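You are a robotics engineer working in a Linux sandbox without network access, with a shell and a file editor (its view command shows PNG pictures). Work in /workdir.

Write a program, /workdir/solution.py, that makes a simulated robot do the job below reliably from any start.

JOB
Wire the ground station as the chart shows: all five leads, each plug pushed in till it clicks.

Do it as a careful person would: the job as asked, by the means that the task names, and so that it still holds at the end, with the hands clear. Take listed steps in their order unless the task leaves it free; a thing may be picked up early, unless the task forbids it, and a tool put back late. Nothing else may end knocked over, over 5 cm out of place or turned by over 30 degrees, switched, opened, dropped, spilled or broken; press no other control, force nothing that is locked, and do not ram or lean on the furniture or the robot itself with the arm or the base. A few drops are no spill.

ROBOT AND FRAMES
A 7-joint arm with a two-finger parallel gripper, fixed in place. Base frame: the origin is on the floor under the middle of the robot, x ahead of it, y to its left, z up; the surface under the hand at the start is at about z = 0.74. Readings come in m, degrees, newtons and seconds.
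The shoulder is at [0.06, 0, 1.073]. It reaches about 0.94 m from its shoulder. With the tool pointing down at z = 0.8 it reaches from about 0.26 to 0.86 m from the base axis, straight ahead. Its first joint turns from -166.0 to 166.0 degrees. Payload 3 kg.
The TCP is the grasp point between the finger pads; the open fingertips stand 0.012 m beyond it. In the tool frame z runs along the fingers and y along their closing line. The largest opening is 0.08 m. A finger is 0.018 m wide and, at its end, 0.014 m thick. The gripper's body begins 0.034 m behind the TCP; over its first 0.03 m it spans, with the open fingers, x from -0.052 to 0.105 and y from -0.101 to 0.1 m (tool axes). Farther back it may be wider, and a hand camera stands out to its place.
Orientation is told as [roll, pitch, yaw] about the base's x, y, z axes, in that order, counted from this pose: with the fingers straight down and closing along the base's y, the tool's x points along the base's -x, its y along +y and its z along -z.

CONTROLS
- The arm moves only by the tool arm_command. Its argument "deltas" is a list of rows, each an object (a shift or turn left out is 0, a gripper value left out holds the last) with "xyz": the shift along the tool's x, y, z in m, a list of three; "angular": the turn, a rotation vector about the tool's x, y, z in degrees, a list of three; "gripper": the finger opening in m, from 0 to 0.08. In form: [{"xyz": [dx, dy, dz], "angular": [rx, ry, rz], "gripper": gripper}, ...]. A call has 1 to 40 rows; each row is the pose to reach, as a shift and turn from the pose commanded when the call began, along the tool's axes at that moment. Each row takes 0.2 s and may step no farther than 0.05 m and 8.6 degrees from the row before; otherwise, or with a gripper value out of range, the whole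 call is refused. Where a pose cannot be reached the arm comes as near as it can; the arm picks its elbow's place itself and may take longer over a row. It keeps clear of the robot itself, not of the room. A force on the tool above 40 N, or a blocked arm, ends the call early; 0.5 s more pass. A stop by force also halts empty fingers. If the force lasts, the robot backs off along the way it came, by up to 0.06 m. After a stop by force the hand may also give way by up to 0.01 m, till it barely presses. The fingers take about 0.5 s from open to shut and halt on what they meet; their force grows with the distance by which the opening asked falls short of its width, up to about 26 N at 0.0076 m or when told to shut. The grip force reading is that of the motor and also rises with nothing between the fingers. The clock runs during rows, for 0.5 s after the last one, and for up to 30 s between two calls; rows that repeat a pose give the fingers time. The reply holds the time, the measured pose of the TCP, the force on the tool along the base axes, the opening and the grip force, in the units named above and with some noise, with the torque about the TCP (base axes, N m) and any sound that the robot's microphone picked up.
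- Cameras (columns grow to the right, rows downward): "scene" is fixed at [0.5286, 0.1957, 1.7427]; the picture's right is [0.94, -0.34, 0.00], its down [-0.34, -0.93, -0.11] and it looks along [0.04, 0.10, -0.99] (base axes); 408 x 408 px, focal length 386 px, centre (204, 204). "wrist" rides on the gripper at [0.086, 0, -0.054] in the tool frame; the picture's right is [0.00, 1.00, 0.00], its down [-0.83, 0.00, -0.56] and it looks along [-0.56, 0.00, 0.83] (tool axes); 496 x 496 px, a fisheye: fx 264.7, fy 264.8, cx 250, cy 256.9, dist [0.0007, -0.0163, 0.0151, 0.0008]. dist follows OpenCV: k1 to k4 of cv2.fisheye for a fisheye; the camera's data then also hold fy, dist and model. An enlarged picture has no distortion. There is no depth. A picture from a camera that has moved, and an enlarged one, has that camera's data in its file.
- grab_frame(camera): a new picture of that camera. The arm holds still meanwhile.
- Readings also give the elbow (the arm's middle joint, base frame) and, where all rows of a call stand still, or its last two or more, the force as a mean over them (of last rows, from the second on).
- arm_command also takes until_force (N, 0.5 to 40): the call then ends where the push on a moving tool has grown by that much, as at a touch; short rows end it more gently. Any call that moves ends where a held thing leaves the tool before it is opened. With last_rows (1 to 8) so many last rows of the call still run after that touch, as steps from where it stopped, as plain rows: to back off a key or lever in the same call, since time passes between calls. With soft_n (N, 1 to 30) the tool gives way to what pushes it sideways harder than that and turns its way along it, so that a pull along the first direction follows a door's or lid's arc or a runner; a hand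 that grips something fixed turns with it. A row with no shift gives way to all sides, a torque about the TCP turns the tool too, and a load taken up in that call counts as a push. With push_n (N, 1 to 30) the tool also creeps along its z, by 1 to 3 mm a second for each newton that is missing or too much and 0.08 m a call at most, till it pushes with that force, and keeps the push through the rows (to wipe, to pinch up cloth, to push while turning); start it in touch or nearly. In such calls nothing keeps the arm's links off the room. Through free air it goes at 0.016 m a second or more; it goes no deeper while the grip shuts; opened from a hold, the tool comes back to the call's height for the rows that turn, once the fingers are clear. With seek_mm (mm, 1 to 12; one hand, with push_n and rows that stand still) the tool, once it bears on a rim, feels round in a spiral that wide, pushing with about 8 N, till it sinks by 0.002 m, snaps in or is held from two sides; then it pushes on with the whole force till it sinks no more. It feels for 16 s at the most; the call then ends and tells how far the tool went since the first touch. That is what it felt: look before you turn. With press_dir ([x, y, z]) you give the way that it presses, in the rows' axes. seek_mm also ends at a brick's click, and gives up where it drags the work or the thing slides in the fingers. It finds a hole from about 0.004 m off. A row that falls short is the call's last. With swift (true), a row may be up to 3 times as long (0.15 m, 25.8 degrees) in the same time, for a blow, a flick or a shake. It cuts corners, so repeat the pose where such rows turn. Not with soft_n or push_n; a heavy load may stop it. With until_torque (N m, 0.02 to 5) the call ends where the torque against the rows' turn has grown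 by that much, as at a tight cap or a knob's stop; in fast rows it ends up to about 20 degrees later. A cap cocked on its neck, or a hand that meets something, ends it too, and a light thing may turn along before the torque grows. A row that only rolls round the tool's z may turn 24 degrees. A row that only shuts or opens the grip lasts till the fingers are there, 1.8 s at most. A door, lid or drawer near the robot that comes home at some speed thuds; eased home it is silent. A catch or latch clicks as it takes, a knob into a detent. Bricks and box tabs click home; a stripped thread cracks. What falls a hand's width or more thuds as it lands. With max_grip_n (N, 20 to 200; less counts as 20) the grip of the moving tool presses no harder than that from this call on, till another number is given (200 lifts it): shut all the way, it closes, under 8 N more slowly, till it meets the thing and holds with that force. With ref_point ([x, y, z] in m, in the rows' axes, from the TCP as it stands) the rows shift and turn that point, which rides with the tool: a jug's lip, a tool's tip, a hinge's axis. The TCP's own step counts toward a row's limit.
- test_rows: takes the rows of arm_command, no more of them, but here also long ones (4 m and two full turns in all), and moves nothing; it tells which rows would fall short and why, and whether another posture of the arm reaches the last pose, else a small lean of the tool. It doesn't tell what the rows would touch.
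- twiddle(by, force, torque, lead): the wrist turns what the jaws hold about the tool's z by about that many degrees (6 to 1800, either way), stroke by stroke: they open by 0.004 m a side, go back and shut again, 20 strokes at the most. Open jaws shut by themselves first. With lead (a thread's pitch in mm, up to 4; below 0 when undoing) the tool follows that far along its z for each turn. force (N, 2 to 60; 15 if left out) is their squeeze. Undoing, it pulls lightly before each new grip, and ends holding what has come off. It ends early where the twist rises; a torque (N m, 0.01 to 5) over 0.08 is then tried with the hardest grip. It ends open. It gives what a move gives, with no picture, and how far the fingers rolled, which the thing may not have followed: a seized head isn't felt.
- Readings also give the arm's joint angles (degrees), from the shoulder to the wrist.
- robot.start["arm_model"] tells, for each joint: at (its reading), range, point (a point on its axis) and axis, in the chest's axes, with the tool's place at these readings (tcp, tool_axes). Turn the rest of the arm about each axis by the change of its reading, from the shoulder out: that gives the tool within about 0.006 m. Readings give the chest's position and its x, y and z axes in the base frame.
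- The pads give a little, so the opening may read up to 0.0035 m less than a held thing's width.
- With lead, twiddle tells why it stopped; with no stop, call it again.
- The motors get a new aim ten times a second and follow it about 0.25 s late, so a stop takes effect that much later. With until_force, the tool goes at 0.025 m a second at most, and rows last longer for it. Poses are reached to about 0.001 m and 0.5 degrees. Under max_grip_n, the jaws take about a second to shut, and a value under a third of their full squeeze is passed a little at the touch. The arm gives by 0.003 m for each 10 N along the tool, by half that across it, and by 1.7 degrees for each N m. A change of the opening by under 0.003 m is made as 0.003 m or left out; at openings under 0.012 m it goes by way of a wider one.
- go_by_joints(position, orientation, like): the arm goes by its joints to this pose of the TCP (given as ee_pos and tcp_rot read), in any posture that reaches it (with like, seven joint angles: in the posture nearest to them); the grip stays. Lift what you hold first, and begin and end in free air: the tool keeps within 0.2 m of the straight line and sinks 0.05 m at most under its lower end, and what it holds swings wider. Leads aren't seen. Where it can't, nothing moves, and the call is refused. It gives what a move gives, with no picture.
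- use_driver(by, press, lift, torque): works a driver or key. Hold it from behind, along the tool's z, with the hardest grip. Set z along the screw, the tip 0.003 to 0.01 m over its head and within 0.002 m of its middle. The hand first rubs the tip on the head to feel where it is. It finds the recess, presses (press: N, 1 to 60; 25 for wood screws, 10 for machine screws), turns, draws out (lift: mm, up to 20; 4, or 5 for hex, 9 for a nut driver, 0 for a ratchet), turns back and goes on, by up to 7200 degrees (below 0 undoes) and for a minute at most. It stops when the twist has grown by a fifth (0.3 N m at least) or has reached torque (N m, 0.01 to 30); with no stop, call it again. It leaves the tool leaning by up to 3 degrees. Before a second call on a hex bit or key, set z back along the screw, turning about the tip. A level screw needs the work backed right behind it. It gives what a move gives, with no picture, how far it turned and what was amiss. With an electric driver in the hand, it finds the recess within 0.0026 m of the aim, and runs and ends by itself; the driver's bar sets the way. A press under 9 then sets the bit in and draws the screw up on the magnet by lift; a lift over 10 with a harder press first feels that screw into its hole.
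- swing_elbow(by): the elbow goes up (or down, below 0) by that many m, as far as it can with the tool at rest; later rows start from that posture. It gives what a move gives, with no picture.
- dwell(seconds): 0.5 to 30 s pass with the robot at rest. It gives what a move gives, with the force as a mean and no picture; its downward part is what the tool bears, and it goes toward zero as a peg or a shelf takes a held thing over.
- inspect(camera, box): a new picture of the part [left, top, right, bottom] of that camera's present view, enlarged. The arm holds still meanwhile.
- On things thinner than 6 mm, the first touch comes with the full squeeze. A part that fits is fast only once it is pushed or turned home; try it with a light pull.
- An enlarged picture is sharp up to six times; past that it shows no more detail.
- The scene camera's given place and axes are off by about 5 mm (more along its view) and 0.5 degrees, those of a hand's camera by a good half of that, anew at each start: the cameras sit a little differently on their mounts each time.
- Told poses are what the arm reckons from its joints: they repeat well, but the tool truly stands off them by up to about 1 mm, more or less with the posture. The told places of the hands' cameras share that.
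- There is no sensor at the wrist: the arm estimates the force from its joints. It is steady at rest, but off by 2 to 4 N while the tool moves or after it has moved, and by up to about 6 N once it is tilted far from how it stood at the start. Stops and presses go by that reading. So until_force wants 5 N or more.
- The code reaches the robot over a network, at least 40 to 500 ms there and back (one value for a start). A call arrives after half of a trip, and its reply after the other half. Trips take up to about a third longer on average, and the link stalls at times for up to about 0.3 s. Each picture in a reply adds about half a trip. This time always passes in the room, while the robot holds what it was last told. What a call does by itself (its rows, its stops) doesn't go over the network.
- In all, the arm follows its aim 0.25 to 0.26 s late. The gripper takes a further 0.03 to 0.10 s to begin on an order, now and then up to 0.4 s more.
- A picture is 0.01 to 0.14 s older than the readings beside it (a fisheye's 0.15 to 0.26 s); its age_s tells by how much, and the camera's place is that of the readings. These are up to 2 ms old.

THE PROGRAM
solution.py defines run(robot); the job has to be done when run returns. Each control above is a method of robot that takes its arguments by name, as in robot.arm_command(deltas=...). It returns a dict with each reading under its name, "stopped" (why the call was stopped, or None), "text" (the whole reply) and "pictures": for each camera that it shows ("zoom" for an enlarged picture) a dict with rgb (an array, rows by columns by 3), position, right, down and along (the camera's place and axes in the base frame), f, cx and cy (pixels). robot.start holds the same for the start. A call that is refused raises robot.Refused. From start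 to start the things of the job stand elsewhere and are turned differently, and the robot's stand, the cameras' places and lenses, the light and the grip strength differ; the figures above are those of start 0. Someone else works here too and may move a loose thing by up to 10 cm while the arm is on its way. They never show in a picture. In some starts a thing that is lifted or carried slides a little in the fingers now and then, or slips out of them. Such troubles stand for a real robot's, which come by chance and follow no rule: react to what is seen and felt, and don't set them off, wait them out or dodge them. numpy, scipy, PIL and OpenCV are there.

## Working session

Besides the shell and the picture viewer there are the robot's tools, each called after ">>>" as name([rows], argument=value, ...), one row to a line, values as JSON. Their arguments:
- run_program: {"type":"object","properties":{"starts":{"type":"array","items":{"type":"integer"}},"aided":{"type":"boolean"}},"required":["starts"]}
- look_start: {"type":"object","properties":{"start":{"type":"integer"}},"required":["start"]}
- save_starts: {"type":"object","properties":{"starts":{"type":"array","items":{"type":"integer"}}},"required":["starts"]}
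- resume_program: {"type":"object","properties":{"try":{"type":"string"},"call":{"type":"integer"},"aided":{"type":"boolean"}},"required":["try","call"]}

Start 0 reads:
t: 0.0
ee_pos: [0.3998, 0.2556, 1.0772]
tcp_rot: [0.0, 0.0, 0.0]
wrist_force: [0.0, 0.0, 0.0]
wrist_torque: [0.0, 0.0, 0.0]
finger_gap: 0.0799
finger_force: 0.1
joint angles: [36.2, -21.5, 0.7, 140.3, 0.3, 61.2, 36.7]
elbow: [0.0279, -0.0221, 1.397]
chest position: [0.0, -0.0001, 1.0729]
chest axes: [[1.0, 0.0, 0.0], [0.0, 1.0, 0.0], [0.0, 0.0, 1.0]]
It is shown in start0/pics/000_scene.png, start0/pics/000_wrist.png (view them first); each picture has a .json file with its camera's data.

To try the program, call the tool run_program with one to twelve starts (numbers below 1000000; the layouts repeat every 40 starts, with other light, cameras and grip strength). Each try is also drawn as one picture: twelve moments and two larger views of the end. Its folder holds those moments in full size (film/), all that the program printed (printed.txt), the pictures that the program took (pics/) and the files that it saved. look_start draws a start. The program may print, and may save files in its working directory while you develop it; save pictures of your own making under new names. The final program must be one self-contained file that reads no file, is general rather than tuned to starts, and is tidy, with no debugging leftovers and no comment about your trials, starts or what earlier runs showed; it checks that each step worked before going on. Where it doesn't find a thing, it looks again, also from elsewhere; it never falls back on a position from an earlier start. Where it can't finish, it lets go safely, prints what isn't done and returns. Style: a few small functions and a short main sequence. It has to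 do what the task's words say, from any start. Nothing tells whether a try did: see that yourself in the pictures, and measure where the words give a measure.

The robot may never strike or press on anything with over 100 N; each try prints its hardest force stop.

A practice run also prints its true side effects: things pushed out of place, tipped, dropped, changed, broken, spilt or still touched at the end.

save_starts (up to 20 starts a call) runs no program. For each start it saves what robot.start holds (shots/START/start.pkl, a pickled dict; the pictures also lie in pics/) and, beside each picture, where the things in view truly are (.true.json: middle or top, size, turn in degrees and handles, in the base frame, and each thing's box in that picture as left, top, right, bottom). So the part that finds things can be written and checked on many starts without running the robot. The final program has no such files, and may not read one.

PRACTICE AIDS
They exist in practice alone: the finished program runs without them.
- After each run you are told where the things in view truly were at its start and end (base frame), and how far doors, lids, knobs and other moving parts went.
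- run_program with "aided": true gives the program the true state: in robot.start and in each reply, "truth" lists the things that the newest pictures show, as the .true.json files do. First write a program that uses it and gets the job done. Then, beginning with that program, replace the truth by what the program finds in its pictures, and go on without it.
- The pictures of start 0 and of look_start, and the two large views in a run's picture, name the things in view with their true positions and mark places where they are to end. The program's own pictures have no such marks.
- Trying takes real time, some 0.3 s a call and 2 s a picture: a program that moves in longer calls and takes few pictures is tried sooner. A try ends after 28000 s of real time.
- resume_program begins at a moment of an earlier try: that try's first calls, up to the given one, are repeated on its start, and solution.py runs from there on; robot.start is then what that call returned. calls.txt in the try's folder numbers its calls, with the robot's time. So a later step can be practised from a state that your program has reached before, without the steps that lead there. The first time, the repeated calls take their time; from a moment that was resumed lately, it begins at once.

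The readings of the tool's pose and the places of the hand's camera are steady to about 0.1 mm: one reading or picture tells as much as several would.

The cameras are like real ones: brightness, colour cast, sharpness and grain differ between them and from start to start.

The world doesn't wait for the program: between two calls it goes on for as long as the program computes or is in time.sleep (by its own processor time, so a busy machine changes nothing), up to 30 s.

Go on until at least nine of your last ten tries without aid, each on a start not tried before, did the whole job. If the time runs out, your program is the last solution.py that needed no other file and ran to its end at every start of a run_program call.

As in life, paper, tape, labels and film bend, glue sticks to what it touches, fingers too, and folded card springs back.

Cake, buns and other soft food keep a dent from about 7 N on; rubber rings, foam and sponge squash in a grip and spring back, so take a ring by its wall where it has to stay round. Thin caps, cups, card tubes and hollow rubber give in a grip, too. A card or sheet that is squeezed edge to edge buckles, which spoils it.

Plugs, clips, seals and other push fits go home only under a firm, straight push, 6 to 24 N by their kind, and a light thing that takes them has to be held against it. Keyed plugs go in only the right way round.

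```bash
cd /workdir && ls -laR . | head -50 && cat start0/pics/*.json; nproc; free -g; python3 -c "import cv2, numpy, scipy; print(cv2.__version__, numpy.__version__, scipy.__version__)"
```

```text
.:
total 16
drwxr-xr-x  4 agent agent 4096 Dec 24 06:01 .
drwxr-xr-x 22 root  root  4096 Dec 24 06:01 ..
drwxr-xr-x  2 agent agent 4096 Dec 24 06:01 pics
drwxr-xr-x  3 agent agent 4096 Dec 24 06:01 start0

./pics:
total 8
drwxr-xr-x 2 agent agent 4096 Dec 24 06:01 .
drwxr-xr-x 4 agent agent 4096 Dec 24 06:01 ..

./start0:
total 12
drwxr-xr-x 3 agent agent 4096 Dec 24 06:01 .
drwxr-xr-x 4 agent agent 4096 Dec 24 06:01 ..
drwxr-xr-x 2 agent agent 4096 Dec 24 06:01 pics

./start0/pics:
total 684
drwxr-xr-x 2 agent agent   4096 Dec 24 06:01 .
drwxr-xr-x 3 agent agent   4096 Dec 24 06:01 ..
-rw-r--r-- 1 agent agent    194 Jan  1  1970 000_scene.json
-rw-r--r-- 1 agent agent 307800 Jan  1  1970 000_scene.png
-rw-r--r-- 1 agent agent    273 Jan  1  1970 000_wrist.json
-rw-r--r-- 1 agent agent 371914 Jan  1  1970 000_wrist.png
{"position": [0.5286, 0.1957, 1.7427], "right": [0.9404, -0.34, 0.0], "down": [-0.338, -0.9348, -0.1088], "along": [0.037, 0.1024, -0.9941], "f": 386.4, "cx": 204.0, "cy": 204.0, "age_s": 0.105}{"position": [0.3142, 0.2569, 1.1309], "right": [0.0008, 1.0, -0.0009], "down": [0.8263, -0.0002, 0.5633], "along": [0.5633, -0.0011, -0.8263], "f": 264.7, "cx": 250.0, "cy": 256.9, "fy": 264.8, "dist": [0.0007, -0.0163, 0.0151, 0.0008], "model": "fisheye", "age_s": 0.204}2
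               total        used        free      shared  buff/cache   available
Mem:               3           0           3           0           0           3
Swap:              0           0           0
4.12.0 2.3.5 1.16.1
```

View /workdir/start0/pics/000_scene.png

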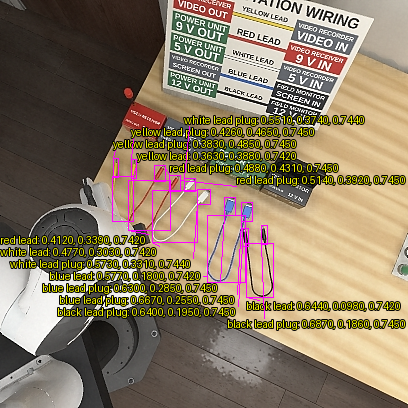

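View /workdir/start0/pics/000_wrist.png

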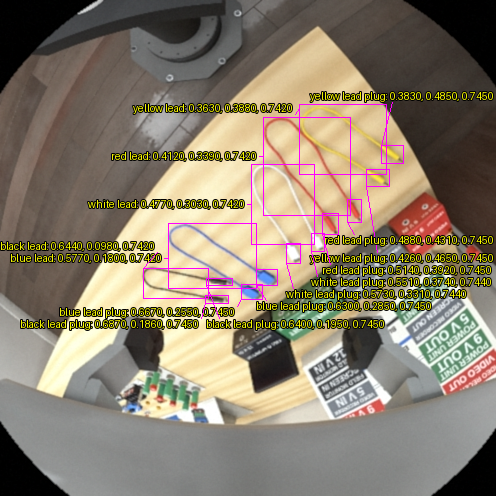

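>>> save_starts(starts=[0,1,2,3,4,5,6,7,8,9,10,11,12,13,14,15,16,17,18,19])

```text
shots/0: start.pkl, pics/000_scene.true.json, pics/000_wrist.true.json
shots/1: start.pkl, pics/000_scene.true.json, pics/000_wrist.true.json
shots/2: start.pkl, pics/000_scene.true.json, pics/000_wrist.true.json
shots/3: start.pkl, pics/000_scene.true.json, pics/000_wrist.true.json
shots/4: start.pkl, pics/000_scene.true.json, pics/000_wrist.true.json
shots/5: start.pkl, pics/000_scene.true.json, pics/000_wrist.true.json
shots/6: start.pkl, pics/000_scene.true.json, pics/000_wrist.true.json
shots/7: start.pkl, pics/000_scene.true.json, pics/000_wrist.true.json
shots/8: start.pkl, pics/000_scene.true.json, pics/000_wrist.true.json
shots/9: start.pkl, pics/000_scene.true.json, pics/000_wrist.true.json
shots/10: start.pkl, pics/000_scene.true.json, pics/000_wrist.true.json
shots/11: start.pkl, pics/000_scene.true.json, pics/000_wrist.true.json
shots/12: start.pkl, pics/000_scene.true.json, pics/000_wrist.true.json
shots/13: start.pkl, pics/000_scene.true.json, pics/000_wrist.true.json
shots/14: start.pkl, pics/000_scene.true.json, pics/000_wrist.true.json
shots/15: start.pkl, pics/000_scene.true.json, pics/000_wrist.true.json
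shots/16: start.pkl, pics/000_scene.true.json, pics/000_wrist.true.json
shots/17: start.pkl, pics/000_scene.true.json, pics/000_wrist.true.json
shots/18: start.pkl, pics/000_scene.true.json, pics/000_wrist.true.json
shots/19: start.pkl, pics/000_scene.true.json, pics/000_wrist.true.json
```

>>> look_start(start=1)

```text
t: 0.0
ee_pos: [0.2921, 0.42, 1.0502]
tcp_rot: [0.0, 0.0, 0.0]
wrist_force: [0.0, 0.0, 0.0]
wrist_torque: [0.0, 0.0, 0.0]
finger_gap: 0.0801
finger_force: 0.1
joint angles: [60.8, -10.2, 0.3, 133.4, 0.0, 56.8, 61.0]
elbow: [0.0722, 0.022, 1.3989]
chest position: [0.0001, 0.0001, 1.073]
chest axes: [[1.0, 0.0, 0.0], [0.0, 1.0, 0.0], [0.0, 0.0, 1.0]]
pictures: runs/002_start1/pics/000_scene.png, runs/002_start1/pics/000_wrist.png
```

```bash
cd /workdir && ls -R shots/0; cat shots/0/pics/000_scene.true.json; echo; python3 -c "
import pickle
d=pickle.load(open('shots/0/start.pkl','rb'))
for k,v in d.items():
    if k=='pictures':
        for c,p in v.items(): print(c,{a:(b if a!='rgb' else b.shape) for a,b in p.items()})
    else: print(k,v)
"; pip list 2>/dev/null
```

```text
shots/0:
pics
start.pkl

shots/0/pics:
000_scene.json
000_scene.png
000_scene.true.json
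000_wrist.json
000_wrist.png
000_wrist.true.json
{"time_s": 0.0, "things": [{"name": "yellow lead", "centre": [0.363, 0.388, 0.742], "corners": [[0.324, 0.349, 0.742], [0.355, 0.331, 0.742], [0.416, 0.442, 0.745], [0.372, 0.462, 0.745]], "top_z": 0.745, "box": [112, 176, 133, 221]}, {"name": "yellow lead plug", "centre": [0.383, 0.485, 0.745], "size": [0.01, 0.01, 0.049], "yaw": -25.0, "tilt": 90, "foot_top_z": [0.74, 0.75], "box": [113, 158, 118, 177]}, {"name": "yellow lead plug", "centre": [0.426, 0.465, 0.745], "size": [0.01, 0.01, 0.049], "yaw": -25.0, "tilt": 90, "foot_top_z": [0.74, 0.75], "box": [131, 159, 136, 178]}, {"name": "red lead", "centre": [0.412, 0.339, 0.742], "corners": [[0.36, 0.277, 0.742], [0.495, 0.377, 0.746], [0.469, 0.416, 0.745], [0.344, 0.301, 0.742]], "top_z": 0.746, "box": [128, 180, 170, 230]}, {"name": "red lead plug", "centre": [0.488, 0.431, 0.745], "size": [0.011, 0.011, 0.046], "yaw": -51.0, "tilt": 90, "foot_top_z": [0.74, 0.751], "box": [154, 165, 165, 181]}, {"name": "red lead plug", "centre": [0.514, 0.392, 0.745], "size": [0.011, 0.011, 0.046], "yaw": -52.0, "tilt": 90, "foot_top_z": [0.74, 0.751], "box": [169, 175, 180, 191]}, {"name": "white lead", "centre": [0.477, 0.303, 0.742], "corners": [[0.429, 0.26, 0.742], [0.553, 0.32, 0.744], [0.534, 0.363, 0.744], [0.417, 0.286, 0.742]], "top_z": 0.744, "box": [152, 190, 197, 242]}, {"name": "white lead plug", "centre": [0.551, 0.374, 0.744], "size": [0.013, 0.008, 0.038], "yaw": -59.0, "tilt": 90, "foot_top_z": [0.74, 0.748], "box": [184, 178, 195, 191]}, {"name": "white lead plug", "centre": [0.573, 0.331, 0.744], "size": [0.017, 0.009, 0.044], "yaw": -61.0, "tilt": 90, "foot_top_z": [0.74, 0.749], "box": [197, 189, 210, 204]}, {"name": "blue lead", "centre": [0.577, 0.18, 0.742],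 "corners": [[0.518, 0.14, 0.742], [0.548, 0.111, 0.742], [0.652, 0.236, 0.745], [0.615, 0.266, 0.745]], "top_z": 0.745, "box": [207, 215, 245, 282]}, {"name": "blue lead plug", "centre": [0.63, 0.285, 0.745], "size": [0.021, 0.011, 0.046], "yaw": -38.0, "tilt": 90, "foot_top_z": [0.74, 0.751], "box": [224, 197, 235, 215]}, {"name": "blue lead plug", "centre": [0.667, 0.255, 0.745], "size": [0.021, 0.011, 0.046], "yaw": -38.0, "tilt": 90, "foot_top_z": [0.74, 0.751], "box": [241, 202, 252, 221]}, {"name": "black lead", "centre": [0.644, 0.098, 0.742], "corners": [[0.614, 0.049, 0.742], [0.649, 0.041, 0.742], [0.682, 0.162, 0.745], [0.635, 0.172, 0.745]], "top_z": 0.745, "box": [246, 243, 273, 297]}, {"name": "black lead plug", "centre": [0.64, 0.195, 0.745], "size": [0.011, 0.011, 0.046], "yaw": -11.0, "tilt": 90, "foot_top_z": [0.74, 0.751], "box": [242, 228, 248, 246]}, {"name": "black lead plug", "centre": [0.687, 0.186, 0.745], "size": [0.011, 0.011, 0.046], "yaw": -11.0, "tilt": 90, "foot_top_z": [0.74, 0.751], "box": [261, 225, 267, 244]}]}
stopped None
text t: 0.0
ee_pos: [0.3998, 0.2556, 1.0772]
tcp_rot: [0.0, 0.0, 0.0]
wrist_force: [0.0, 0.0, 0.0]
wrist_torque: [0.0, 0.0, 0.0]
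finger_gap: 0.0799
finger_force: 0.1
joint angles: [36.2, -21.5, 0.7, 140.3, 0.3, 61.2, 36.7]
elbow: [0.0279, -0.0221, 1.397]
chest position: [0.0, -0.0001, 1.0729]
chest axes: [[1.0, 0.0, 0.0], [0.0, 1.0, 0.0], [0.0, 0.0, 1.0]]
t 0.0
ee_pos [0.3998, 0.2556, 1.0772]
tcp_rot [0.0, 0.0, 0.0]
wrist_force [0.0, 0.0, 0.0]
wrist_torque [0.0, 0.0, 0.0]
finger_gap 0.0799
finger_force 0.1
joint angles [36.2, -21.5, 0.7, 140.3, 0.3, 61.2, 36.7]
elbow [0.0279, -0.0221, 1.397]
chest position [0.0, -0.0001, 1.0729]
chest axes [[1.0, 0.0, 0.0], [0.0, 1.0, 0.0], [0.0, 0.0, 1.0]]
scene {'position': array([0.5286, 0.1957, 1.7427]), 'right': array([ 0.9404, -0.34  ,  0.    ]), 'down': array([-0.338 , -0.9348, -0.1088]), 'along': array([ 0.037 ,  0.1024, -0.9941]), 'f': 386.4, 'cx': 204.0, 'cy': 204.0, 'age_s': 0.105, 'rgb': (408, 408, 3)}
wrist {'position': array([0.3142, 0.2569, 1.1309]), 'right': array([ 8.e-04,  1.e+00, -9.e-04]), 'down': array([ 8.263e-01, -2.000e-04,  5.633e-01]), 'along': array([ 0.5633, -0.0011, -0.8263]), 'f': 264.7, 'cx': 250.0, 'cy': 256.9, 'fy': 264.8, 'dist': array([ 0.0007, -0.0163,  0.0151,  0.0008]), 'model': 'fisheye', 'age_s': 0.204, 'rgb': (496, 496, 3)}
arm_model {'at': [36.22, -21.5, 0.69, 140.32, 0.32, 61.19, 36.72], 'range': [[-164.0, 164.0], [-99.0, 99.0], [-164.0, 164.0], [6.0, 174.0], [-164.0, 164.0], [-33.0, 179.0], [-209.0, 119.0]], 'point': [[0.06, 0.0, 0.0], [0.06, 0.0, 0.0], [-0.0335, -0.0684, 0.294], [0.0279, -0.0223, 0.3242], [0.3292, 0.203, 0.2114], [0.3292, 0.203, 0.2114], [0.3997, 0.2556, 0.1044]], 'axis': [[0.0, 0.0, 1.0], [-0.5908, 0.8068, 0.0], [-0.2957, -0.2166, 0.9304], [-0.5998, 0.8001, -0.0044], [0.7023, 0.5239, -0.482], [-0.5977, 0.8017, 0.0004], [-0.0003, 0.0003, -1.0]], 'slides': [False, False, False, False, False, False, False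], 'tcp': [0.3997, 0.2556, 0.0044], 'tool_axes': [[-1.0, 0.0002, 0.0003], [0.0002, 1.0, 0.0003], [-0.0003, 0.0003, -1.0]]}
```

```bash
cd /workdir && mkdir -p tmp && python3 -c "
from PIL import Image
for cam,s in (('scene',408),('wrist',496)):
  for g in range(2):
    W=Image.new('RGB',(s*4,s*3))
    for i in range(10):
        W.paste(Image.open(f'shots/{g*10+i}/pics/000_{cam}.png'),((i%4)*s,(i//4)*s))
    W.save(f'tmp/m_{cam}{g}.png')
Image.open('shots/0/pics/000_scene.png').resize((1224,1224),Image.LANCZOS).save('tmp/s0.png')
"
```

```text
(no output)
```

View /workdir/tmp/s0.png

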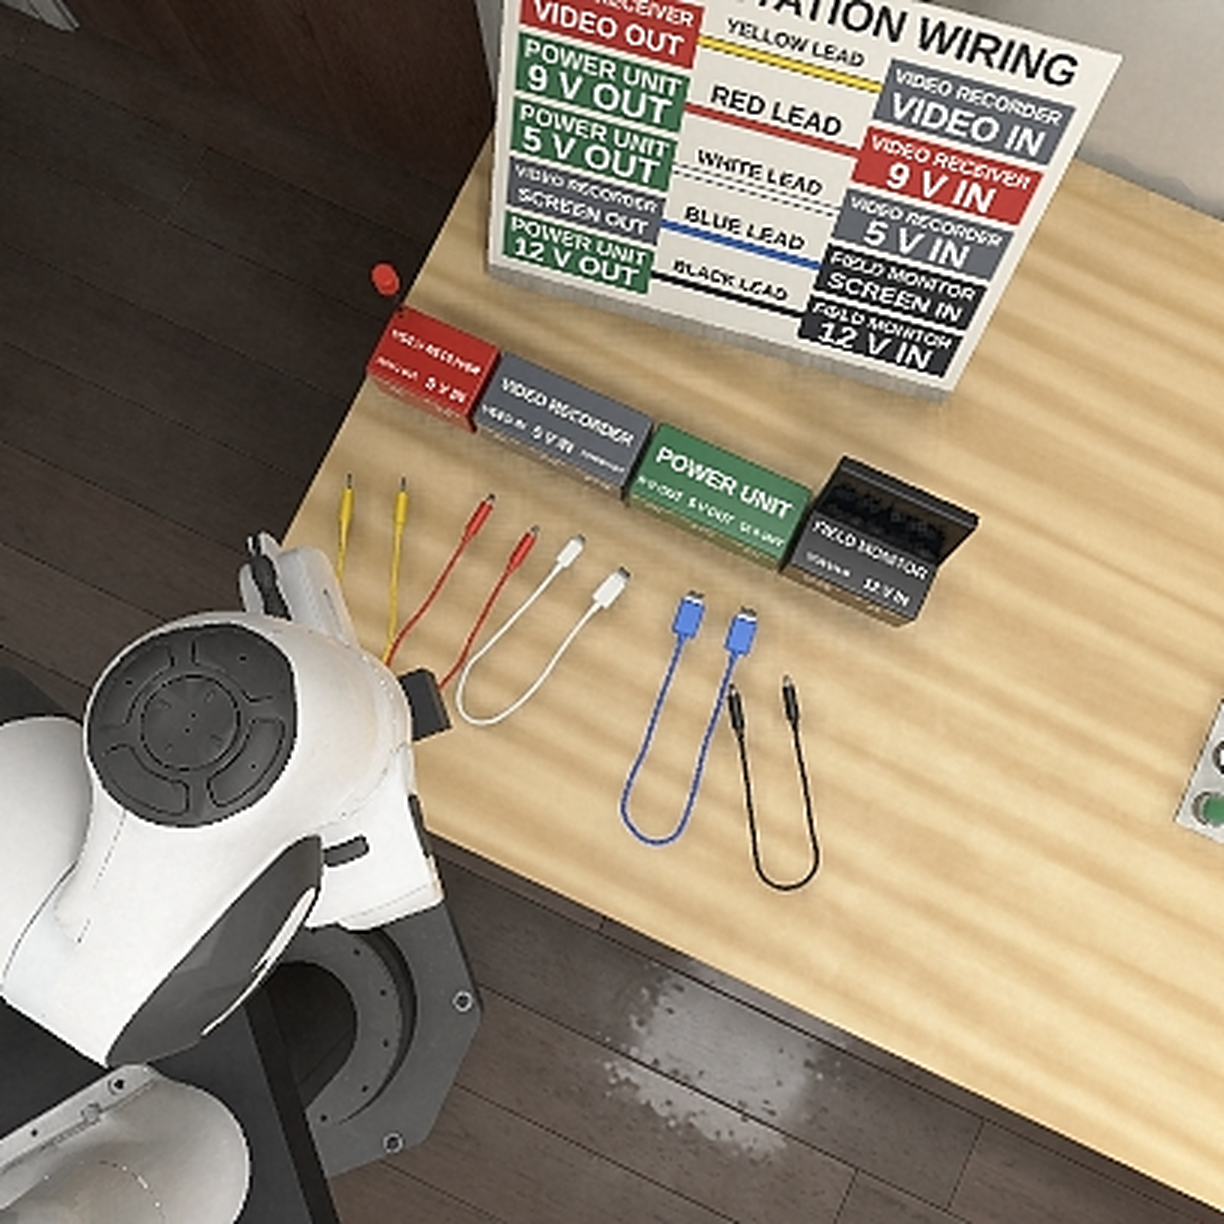

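View /workdir/tmp/m_scene0.png

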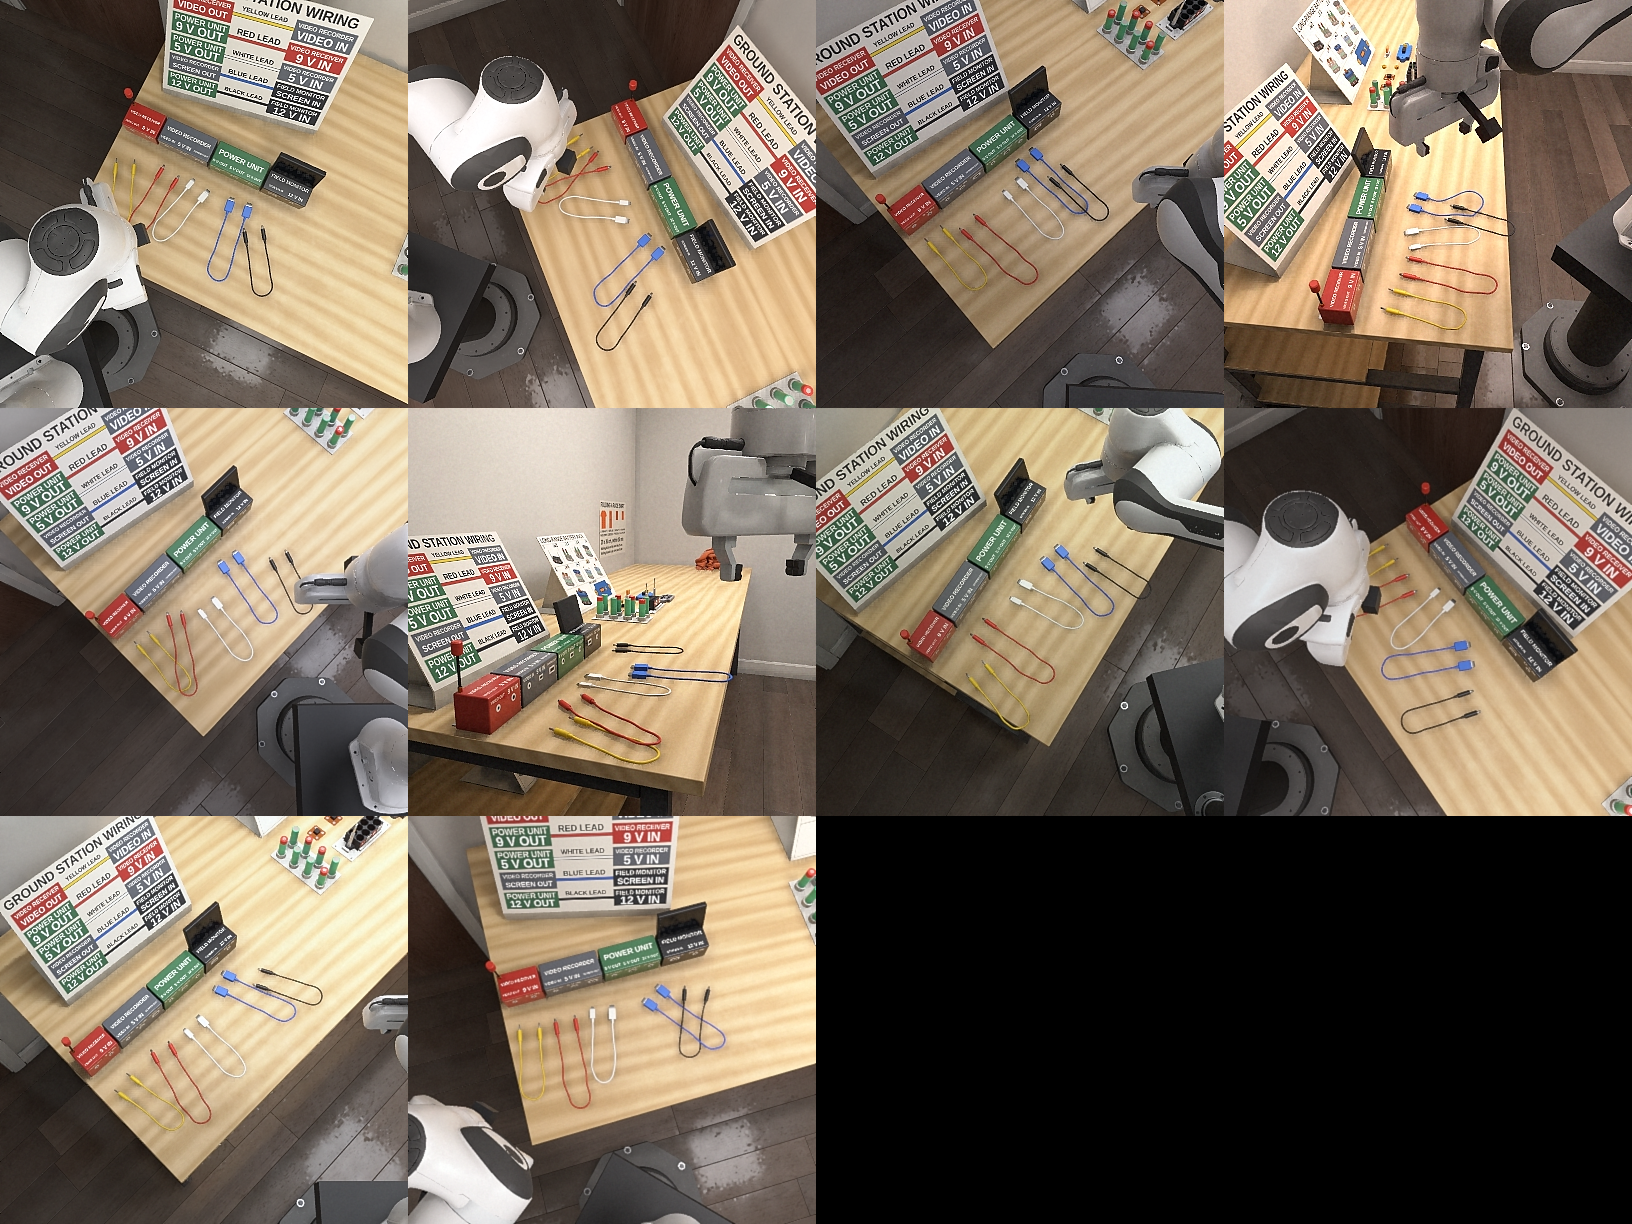

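>>> save_starts(starts=[20,21,22,23,24,25,26,27,28,29,30,31,32,33,34,35,36,37,38,39])

```text
shots/20: start.pkl, pics/000_scene.true.json, pics/000_wrist.true.json
shots/21: start.pkl, pics/000_scene.true.json, pics/000_wrist.true.json
shots/22: start.pkl, pics/000_scene.true.json, pics/000_wrist.true.json
shots/23: start.pkl, pics/000_scene.true.json, pics/000_wrist.true.json
shots/24: start.pkl, pics/000_scene.true.json, pics/000_wrist.true.json
shots/25: start.pkl, pics/000_scene.true.json, pics/000_wrist.true.json
shots/26: start.pkl, pics/000_scene.true.json, pics/000_wrist.true.json
shots/27: start.pkl, pics/000_scene.true.json, pics/000_wrist.true.json
shots/28: start.pkl, pics/000_scene.true.json, pics/000_wrist.true.json
shots/29: start.pkl, pics/000_scene.true.json, pics/000_wrist.true.json
shots/30: start.pkl, pics/000_scene.true.json, pics/000_wrist.true.json
shots/31: start.pkl, pics/000_scene.true.json, pics/000_wrist.true.json
shots/32: start.pkl, pics/000_scene.true.json, pics/000_wrist.true.json
shots/33: start.pkl, pics/000_scene.true.json, pics/000_wrist.true.json
shots/34: start.pkl, pics/000_scene.true.json, pics/000_wrist.true.json
shots/35: start.pkl, pics/000_scene.true.json, pics/000_wrist.true.json
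shots/36: start.pkl, pics/000_scene.true.json, pics/000_wrist.true.json
shots/37: start.pkl, pics/000_scene.true.json, pics/000_wrist.true.json
shots/38: start.pkl, pics/000_scene.true.json, pics/000_wrist.true.json
shots/39: start.pkl, pics/000_scene.true.json, pics/000_wrist.true.json
```

View /workdir/tmp/m_scene1.png

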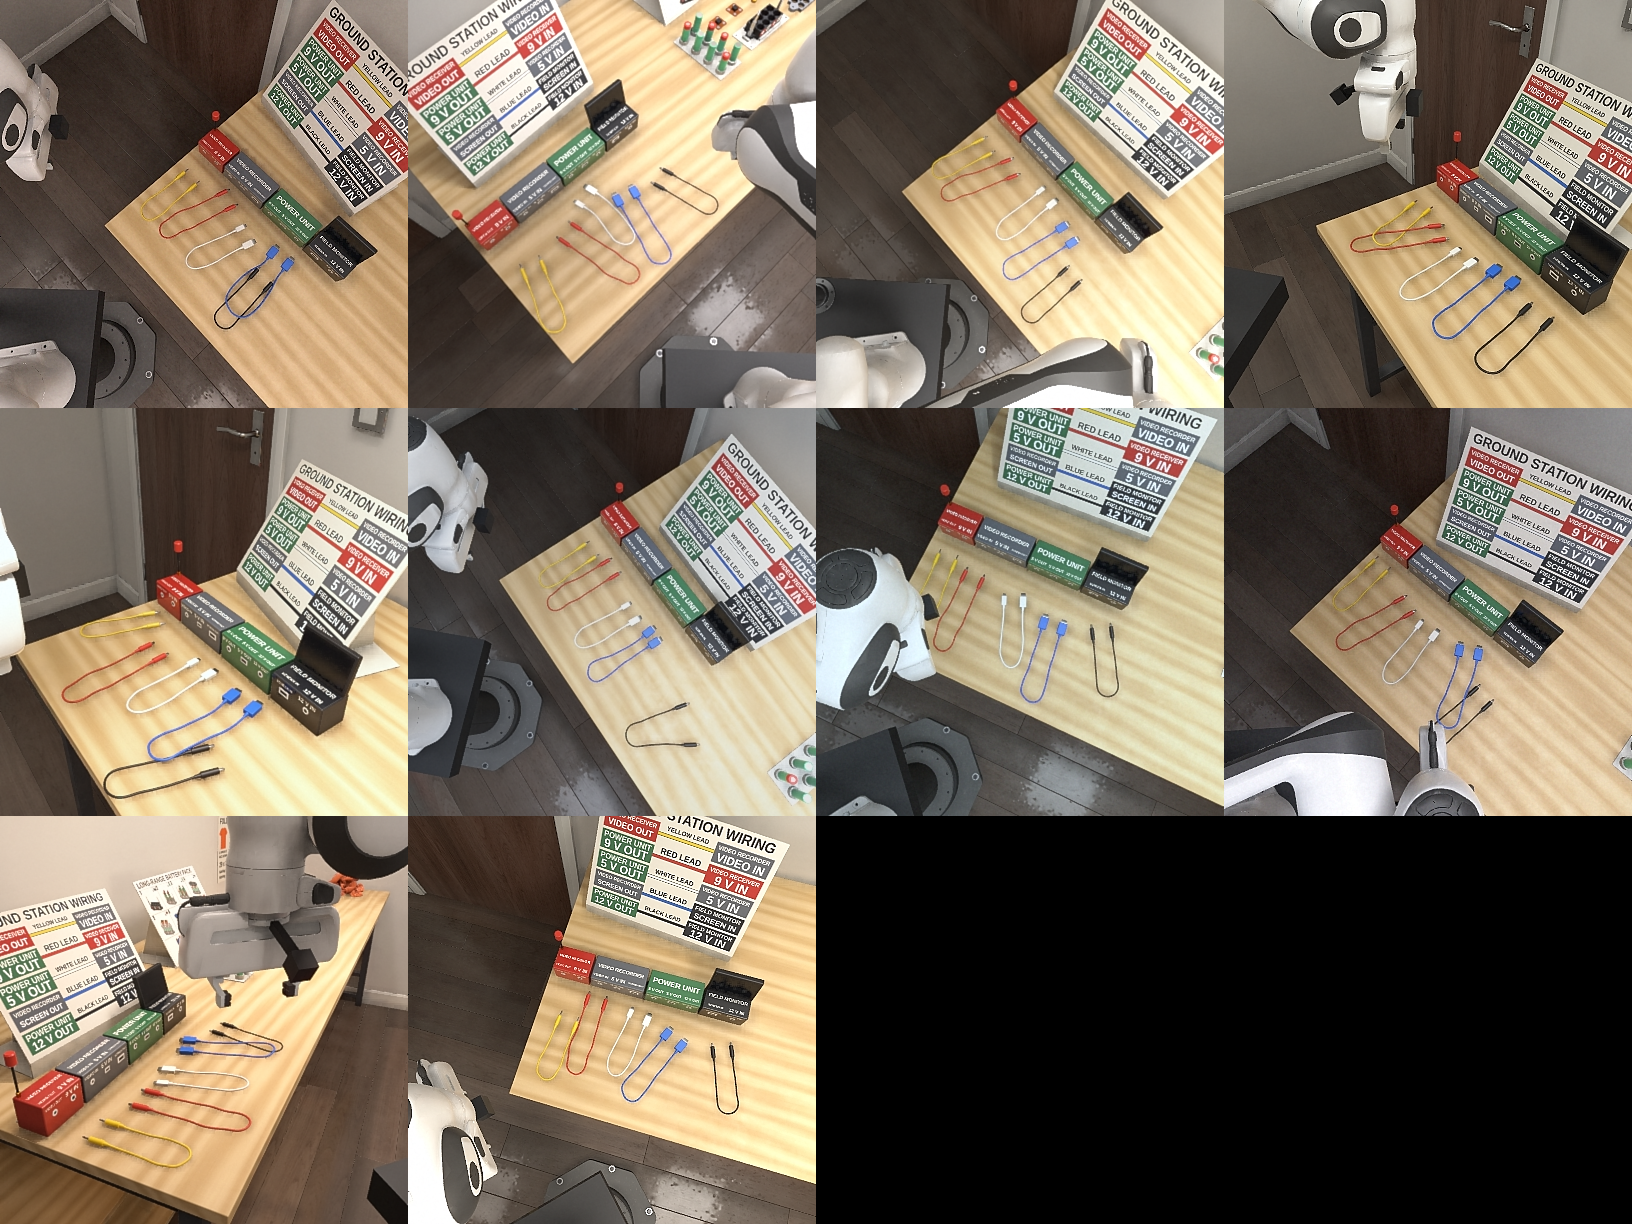

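View /workdir/tmp/m_wrist0.png

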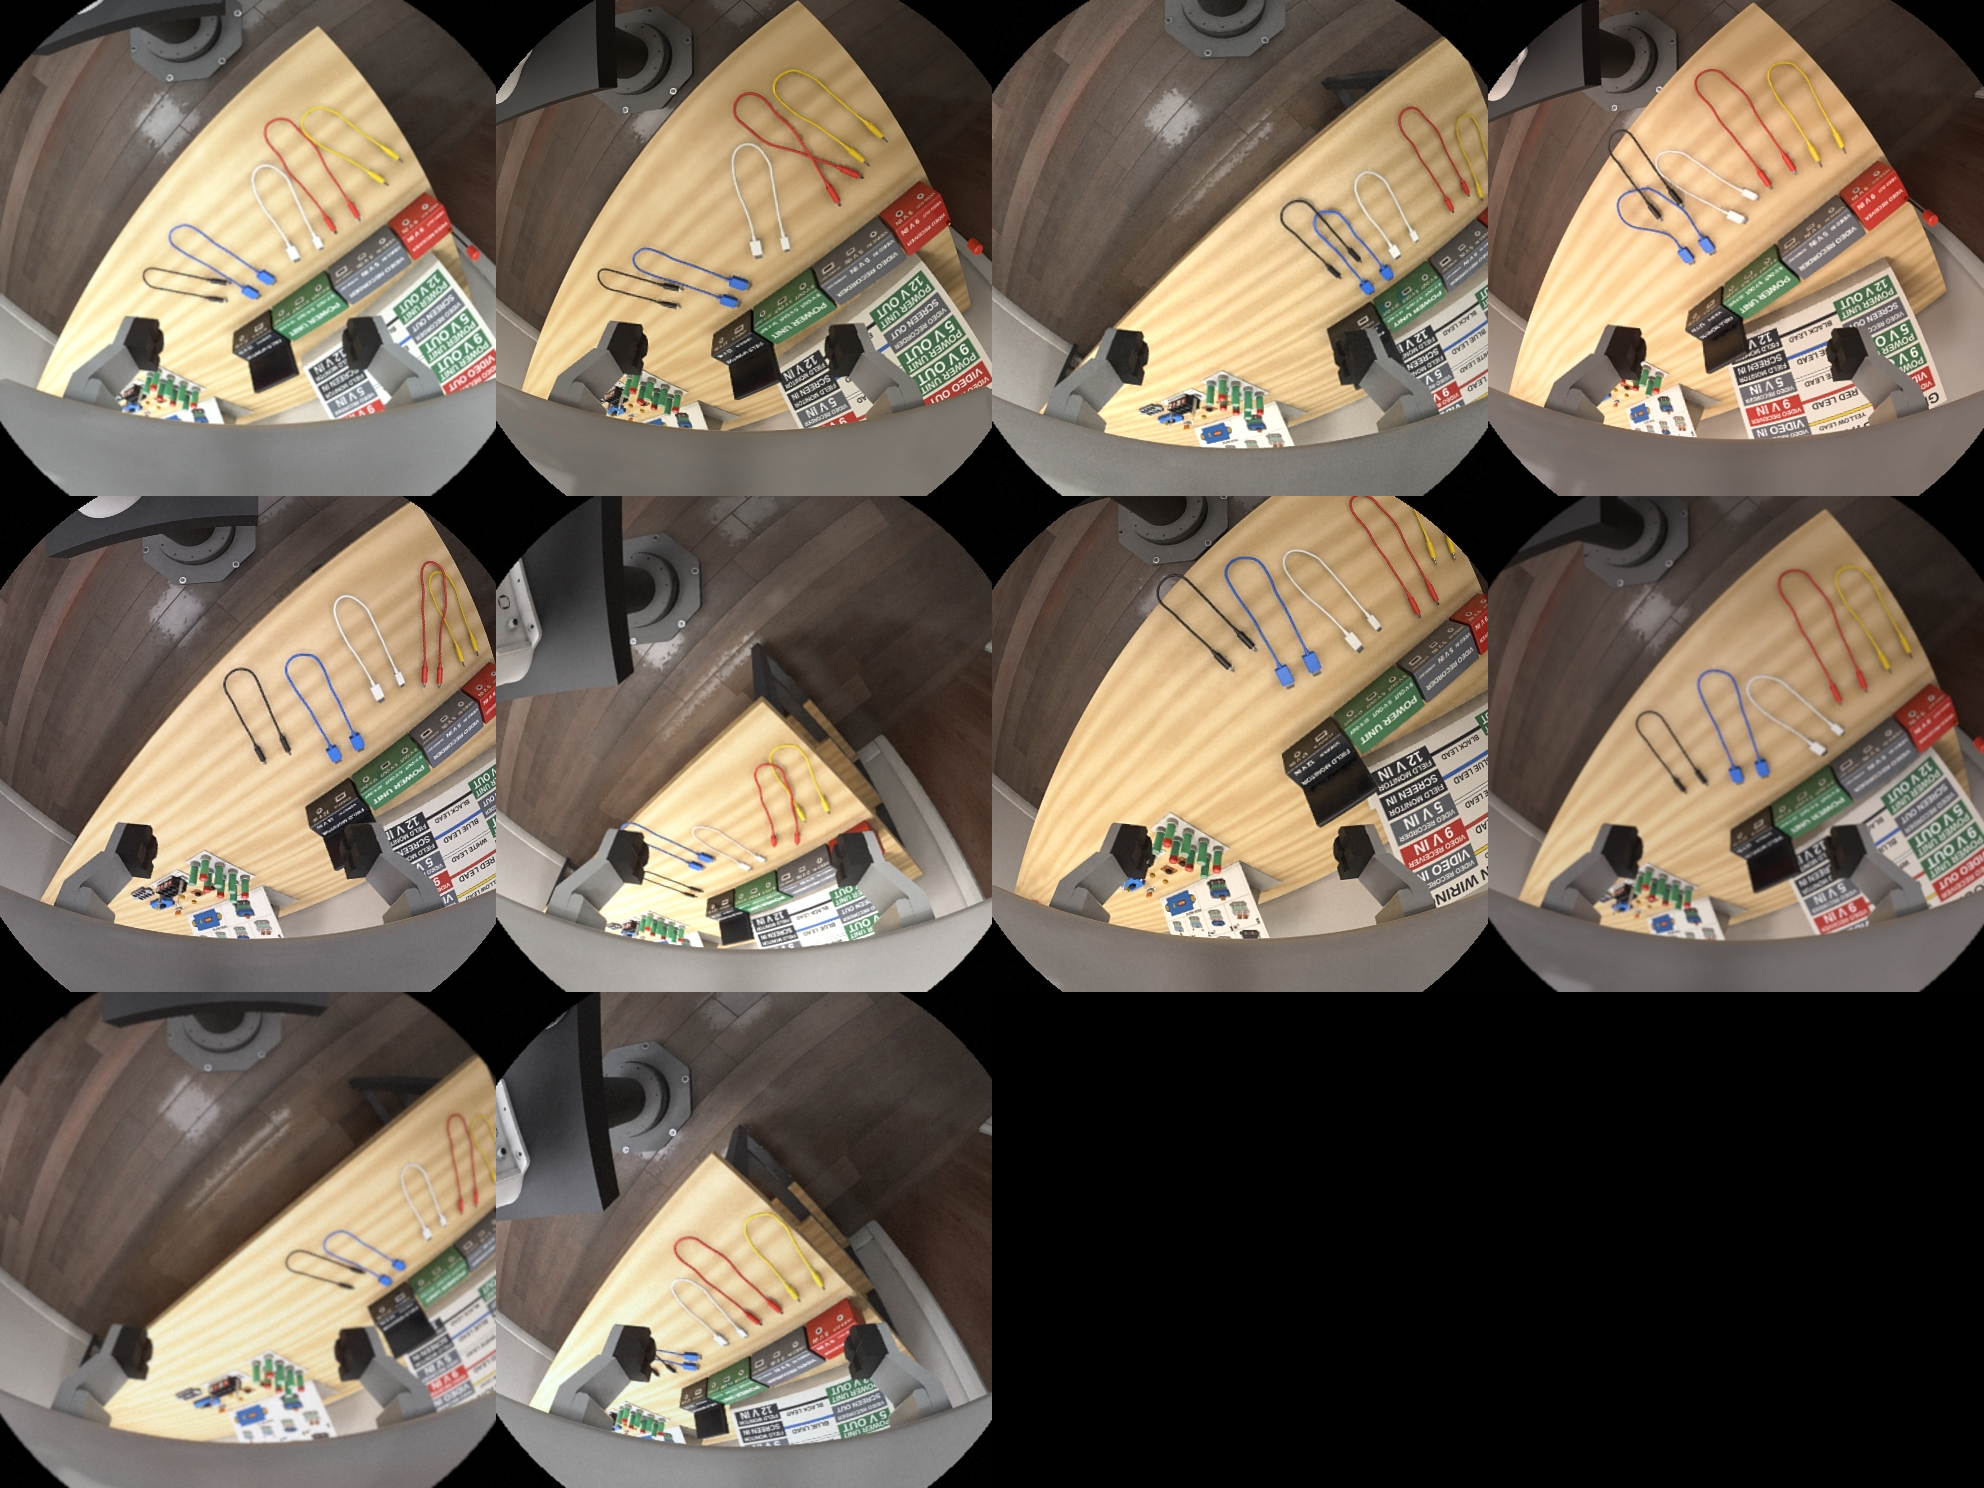

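```bash
cd /workdir && cat > tmp/t1.py <<'E'
import json,pickle,numpy as np
names=set()
for s in range(40):
    d=pickle.load(open(f'shots/{s}/start.pkl','rb'))
    T={}
    for c in('scene','wrist'):
        for t in json.load(open(f'shots/{s}/pics/000_{c}.true.json'))['things']:
            names.add(t['name'])
            T[(t['name'],tuple(t['centre']))]=t
    P=[t for t in T.values() if 'plug' in t['name']]
    c=np.array([p['centre'] for p in P])
    w=d['pictures']['wrist']
    print(s,d['ee_pos'],len(P),c.mean(0).round(3),'r',np.hypot(c[:,0],c[:,1]).min().round(2),np.hypot(c[:,0],c[:,1]).max().round(2),'yaw',[int(p['yaw']) for p in P],'f',w['f'],(w['position']-d['ee_pos']).round(3),w['along'].round(2), 'z',c[:,2].min(),c[:,2].max())
print(names)
E
python3 tmp/t1.py
```

```text
0 [0.3998, 0.2556, 1.0772] 10 [0.556 0.34  0.745] r 0.62 0.71 yaw [-25, -25, -51, -52, -59, -61, -38, -38, -11, -11] f 264.7 [-0.086  0.001  0.054] [ 0.56 -0.   -0.83] z 0.744 0.745
1 [0.2921, 0.42, 1.0502] 10 [0.415 0.464 0.745] r 0.59 0.68 yaw [-31, -31, 164, 127, -74, -77, -24, -24, -15, -15] f 264.7 [-0.085 -0.001  0.053] [ 0.56  0.   -0.83] z 0.744 0.746
2 [0.4812, 0.063, 1.0508] 10 [0.587 0.383 0.745] r 0.68 0.77 yaw [-43, -43, -39, -39, -44, -44, -43, -43, -41, -42] f 264.7 [-0.086  0.001  0.053] [ 0.56 -0.   -0.83] z 0.744 0.745
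3 [0.3058, 0.4687, 1.1076] 10 [0.379 0.471 0.745] r 0.52 0.69 yaw [-56, -56, -54, -54, -27, -27, -61, -61, -57, -60] f 264.7 [-0.088 -0.001  0.053] [ 0.57 -0.   -0.82] z 0.744 0.746
4 [0.3742, 0.204, 1.0797] 10 [0.442 0.437 0.745] r 0.6 0.69 yaw [-48, -48, -76, -78, -52, -52, -57, -57, -65, -65] f 264.7 [-0.086 -0.001  0.053] [ 0.56 -0.   -0.83] z 0.744 0.745
5 [0.1411, 0.3957, 1.0217] 10 [0.559 0.392 0.745] r 0.64 0.81 yaw [-62, -62, -82, -82, -45, -45, -35, -35, -30, -30] f 264.7 [-0.087  0.001  0.054] [ 0.56  0.   -0.83] z 0.744 0.745
6 [0.4705, 0.2844, 1.0886] 10 [0.396 0.46  0.745] r 0.54 0.68 yaw [-61, -61, -49, -49, -40, -40, -60, -60, -47, -47] f 264.7 [-0.085 -0.001  0.054] [ 0.56 -0.   -0.83] z 0.744 0.745
7 [0.3854, 0.4062, 1.064] 10 [0.506 0.51  0.745] r 0.7 0.77 yaw [-48, -48, -57, -57, -36, -36, -72, -72, -64, -64] f 264.7 [-0.087 -0.001  0.053] [ 0.56  0.   -0.83] z 0.744 0.745
8 [0.3993, 0.0965, 1.1022] 10 [0.54  0.494 0.745] r 0.72 0.79 yaw [-34, -37, -62, -61, -46, -46, -27, -28, -20, -19] f 264.7 [-0.087  0.001  0.053] [ 0.56 -0.   -0.83] z 0.744 0.745
9 [0.0988, 0.428, 1.0124] 10 [0.445 0.381 0.745] r 0.58 0.63 yaw [-55, -55, -49, -50, -59, -59, -6, -12, -66, -77] f 264.7 [-0.087 -0.001  0.053] [ 0.56  0.   -0.83] z 0.744 0.746
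10 [0.1134, 0.4842, 1.0241] 10 [0.518 0.379 0.745] r 0.62 0.7 yaw [-47, -47, -62, -62, -63, -63, -39, -39, -43, -43] f 264.7 [-0.087 -0.001  0.053] [ 0.56 -0.   -0.83] z 0.744 0.745
11 [0.4774, 0.0856, 1.077] 10 [0.473 0.384 0.745] r 0.6 0.67 yaw [-63, -63, -33, -33, -31, -31, -60, -60, -29, -29] f 264.7 [-0.087 -0.001  0.053] [ 0.56 -0.   -0.83] z 0.744 0.745
12 [0.5299, 0.0608, 1.0885] 10 [0.38  0.44  0.745] r 0.53 0.65 yaw [-59, -59, -65, -65, -47, -47, -55, -55, -45, -45] f 264.7 [-0.087  0.001  0.053] [ 0.56 -0.   -0.83] z 0.744 0.745
13 [0.3762, 0.3455, 1.0318] 10 [0.526 0.359 0.745] r 0.6 0.73 yaw [-24, -24, -65, -65, -36, -36, -33, -33, -34, -34] f 264.7 [-0.088  0.     0.053] [ 0.56 -0.   -0.83] z 0.744 0.746
14 [0.3919, -0.2217, 1.0362] 10 [ 0.727 -0.115  0.745] r 0.7 0.81 yaw [-108, -108, -84, -85, -84, -84, -77, -77, -108, -108] f 264.7 [-0.086  0.001  0.054] [ 0.56  0.   -0.83] z 0.744 0.745
15 [0.1971, 0.3825, 1.0497] 10 [0.537 0.343 0.745] r 0.63 0.73 yaw [-44, -44, -48, -48, -50, -50, -42, -48, 101, 119] f 264.7 [-0.085 -0.001  0.053] [ 0.56  0.   -0.83] z 0.744 0.745
16 [0.3572, 0.3587, 1.0511] 10 [0.56  0.404 0.745] r 0.67 0.79 yaw [-41, -41, -45, -45, -23, -23, -39, -39, -16, -16] f 264.7 [-0.086 -0.002  0.053] [ 0.56  0.   -0.83] z 0.744 0.745
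17 [0.4325, 0.0777, 1.0664] 10 [0.452 0.436 0.745] r 0.61 0.71 yaw [-47, -47, -63, -63, -40, -40, -16, -16, -53, -53] f 264.7 [-0.086 -0.001  0.053] [ 0.56  0.   -0.83] z 0.744 0.745
18 [0.2457, 0.3858, 1.0244] 10 [0.521 0.433 0.745] r 0.67 0.72 yaw [-42, -42, -41, -41, -28, -28, -26, -27, -53, -54] f 264.7 [-0.088 -0.     0.053] [ 0.56 -0.   -0.83] z 0.744 0.745
19 [0.034, 0.4226, 1.0361] 10 [0.424 0.482 0.745] r 0.62 0.7 yaw [-50, -50, -46, -46, -53, -53, -69, -69, -26, -26] f 264.7 [-0.086 -0.001  0.053] [ 0.56 -0.   -0.83] z 0.744 0.745
20 [0.2129, 0.5006, 1.0501] 10 [0.471 0.433 0.745] r 0.62 0.69 yaw [-39, -39, -52, -52, -42, -42, -45, -45, -25, -25] f 264.7 [-0.084  0.     0.053] [ 0.56  0.   -0.83] z 0.744 0.745
21 [0.4686, 0.1999, 1.085] 10 [0.55  0.32  0.745] r 0.62 0.72 yaw [-50, -51, -87, -75, -47, -47, -61, -61, -46, -46] f 264.7 [-0.088  0.     0.053] [ 0.56 -0.   -0.83] z 0.744 0.746
22 [0.2489, 0.3556, 1.0513] 10 [0.511 0.404 0.745] r 0.63 0.73 yaw [-56, -56, -54, -54, -37, -37, -6, -11, -77, -78] f 264.7 [-0.088  0.001  0.054] [ 0.56  0.   -0.83] z 0.744 0.746
23 [0.4325, 0.0455, 1.0679] 10 [0.544 0.476 0.745] r 0.71 0.76 yaw [-49, -49, -41, -41, -36, -36, -60, -60, -56, -56] f 264.7 [-0.088  0.     0.053] [ 0.56  0.   -0.83] z 0.744 0.745
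24 [0.3214, 0.4312, 1.0163] 10 [0.574 0.387 0.745] r 0.66 0.77 yaw [-43, -43, -59, -59, -38, -38, -47, -42, -48, -50] f 264.7 [-0.087 -0.     0.054] [ 0.56 -0.   -0.83] z 0.744 0.745
25 [0.0925, 0.436, 1.0665] 10 [0.577 0.476 0.745] r 0.72 0.81 yaw [-48, -48, -67, -67, -25, -25, -29, -29, -43, -43] f 264.7 [-0.087  0.001  0.054] [ 0.56  0.   -0.83] z 0.744 0.745
26 [0.2264, 0.4658, 1.0008] 10 [0.504 0.435 0.745] r 0.61 0.74 yaw [-48, -48, -24, -24, -55, -49, -36, -39, -58, -58] f 264.7 [-0.086  0.002  0.054] [ 0.56 -0.   -0.83] z 0.744 0.746
27 [0.431, 0.2235, 1.0898] 10 [0.603 0.371 0.745] r 0.64 0.79 yaw [-25, -25, -79, -80, -47, -47, -35, -37, -65, -65] f 264.7 [-0.086  0.001  0.053] [ 0.56  0.   -0.83] z 0.744 0.746
28 [0.4494, -0.1466, 1.0347] 10 [ 0.723 -0.109  0.745] r 0.68 0.81 yaw [-90, -90, -88, -88, -93, -93, -75, -76, -95, -95] f 264.7 [-0.085 -0.001  0.053] [ 0.56  0.   -0.83] z 0.744 0.745
29 [0.4482, 0.1663, 1.022] 10 [0.541 0.443 0.745] r 0.67 0.77 yaw [-34, -19, -69, -62, -33, -33, -48, -48, -40, -40] f 264.7 [-0.087  0.001  0.053] [ 0.56 -0.   -0.83] z 0.744 0.745
30 [0.1593, 0.3587, 1.009] 10 [0.458 0.405 0.745] r 0.58 0.66 yaw [-42, -42, -24, -25, -61, -61, -12, -10, -45, -56] f 264.7 [-0.087  0.001  0.054] [ 0.56  0.   -0.83] z 0.744 0.746
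31 [0.3781, 0.3039, 1.0467] 10 [0.44  0.44  0.745] r 0.59 0.71 yaw [-31, -16, -61, -56, -59, -59, -42, -42, -33, -33] f 264.7 [-0.085  0.001  0.054] [ 0.56 -0.   -0.83] z 0.744 0.745
32 [0.3627, 0.4267, 1.0235] 10 [0.536 0.311 0.745] r 0.58 0.7 yaw [-27, -27, -39, -39, -39, -39, -31, -33, -42, -41] f 264.7 [-0.088  0.     0.053] [ 0.56  0.   -0.83] z 0.744 0.745
33 [0.1827, 0.4499, 1.0777] 10 [0.557 0.362 0.746] r 0.6 0.74 yaw [160, 126, -45, -43, -94, -84, -47, -47, -31, -31] f 264.7 [-0.085  0.001  0.053] [ 0.56  0.   -0.83] z 0.745 0.748
34 [0.355, 0.433, 1.0305] 10 [0.459 0.428 0.745] r 0.6 0.68 yaw [-49, -49, -27, -30, -55, -53, -42, -42, -42, -42] f 264.7 [-0.085  0.     0.053] [ 0.56  0.   -0.83] z 0.744 0.745
35 [0.3538, 0.332, 1.0514] 10 [0.484 0.468 0.745] r 0.64 0.75 yaw [-46, -46, -45, -45, -51, -51, -68, -68, -39, -39] f 264.7 [-0.087 -0.001  0.053] [ 0.56 -0.   -0.83] z 0.744 0.745
36 [0.1184, 0.3961, 1.0351] 10 [0.401 0.482 0.745] r 0.56 0.69 yaw [-28, -25, -67, -65, -28, -25, -41, -41, -51, -55] f 264.7 [-0.088 -0.001  0.053] [ 0.56 -0.   -0.83] z 0.744 0.746
37 [0.3715, 0.1309, 1.0456] 10 [0.499 0.441 0.745] r 0.65 0.72 yaw [-62, -62, -21, -21, -70, -68, -54, -54, -50, -50] f 264.7 [-0.088 -0.001  0.053] [ 0.56  0.   -0.83] z 0.744 0.745
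38 [0.4205, 0.0984, 1.0683] 10 [0.432 0.409 0.745] r 0.58 0.65 yaw [-58, -58, -38, -38, -45, -45, -46, -46, -51, -51] f 264.7 [-0.087  0.001  0.053] [ 0.56  0.   -0.83] z 0.744 0.745
39 [0.3691, 0.162, 1.0403] 10 [0.505 0.371 0.745] r 0.56 0.69 yaw [-8, -48, -90, -83, -19, -26, -57, -50, -31, -33] f 264.7 [-0.087  0.001  0.053] [ 0.56  0.   -0.83] z 0.744 0.747
{'white lead', 'yellow lead', 'blue lead plug', 'black lead plug', 'white lead plug', 'blue lead', 'black lead', 'yellow lead plug', 'red lead', 'lithium cell', 'red lead plug', 'wiring chart'}
```

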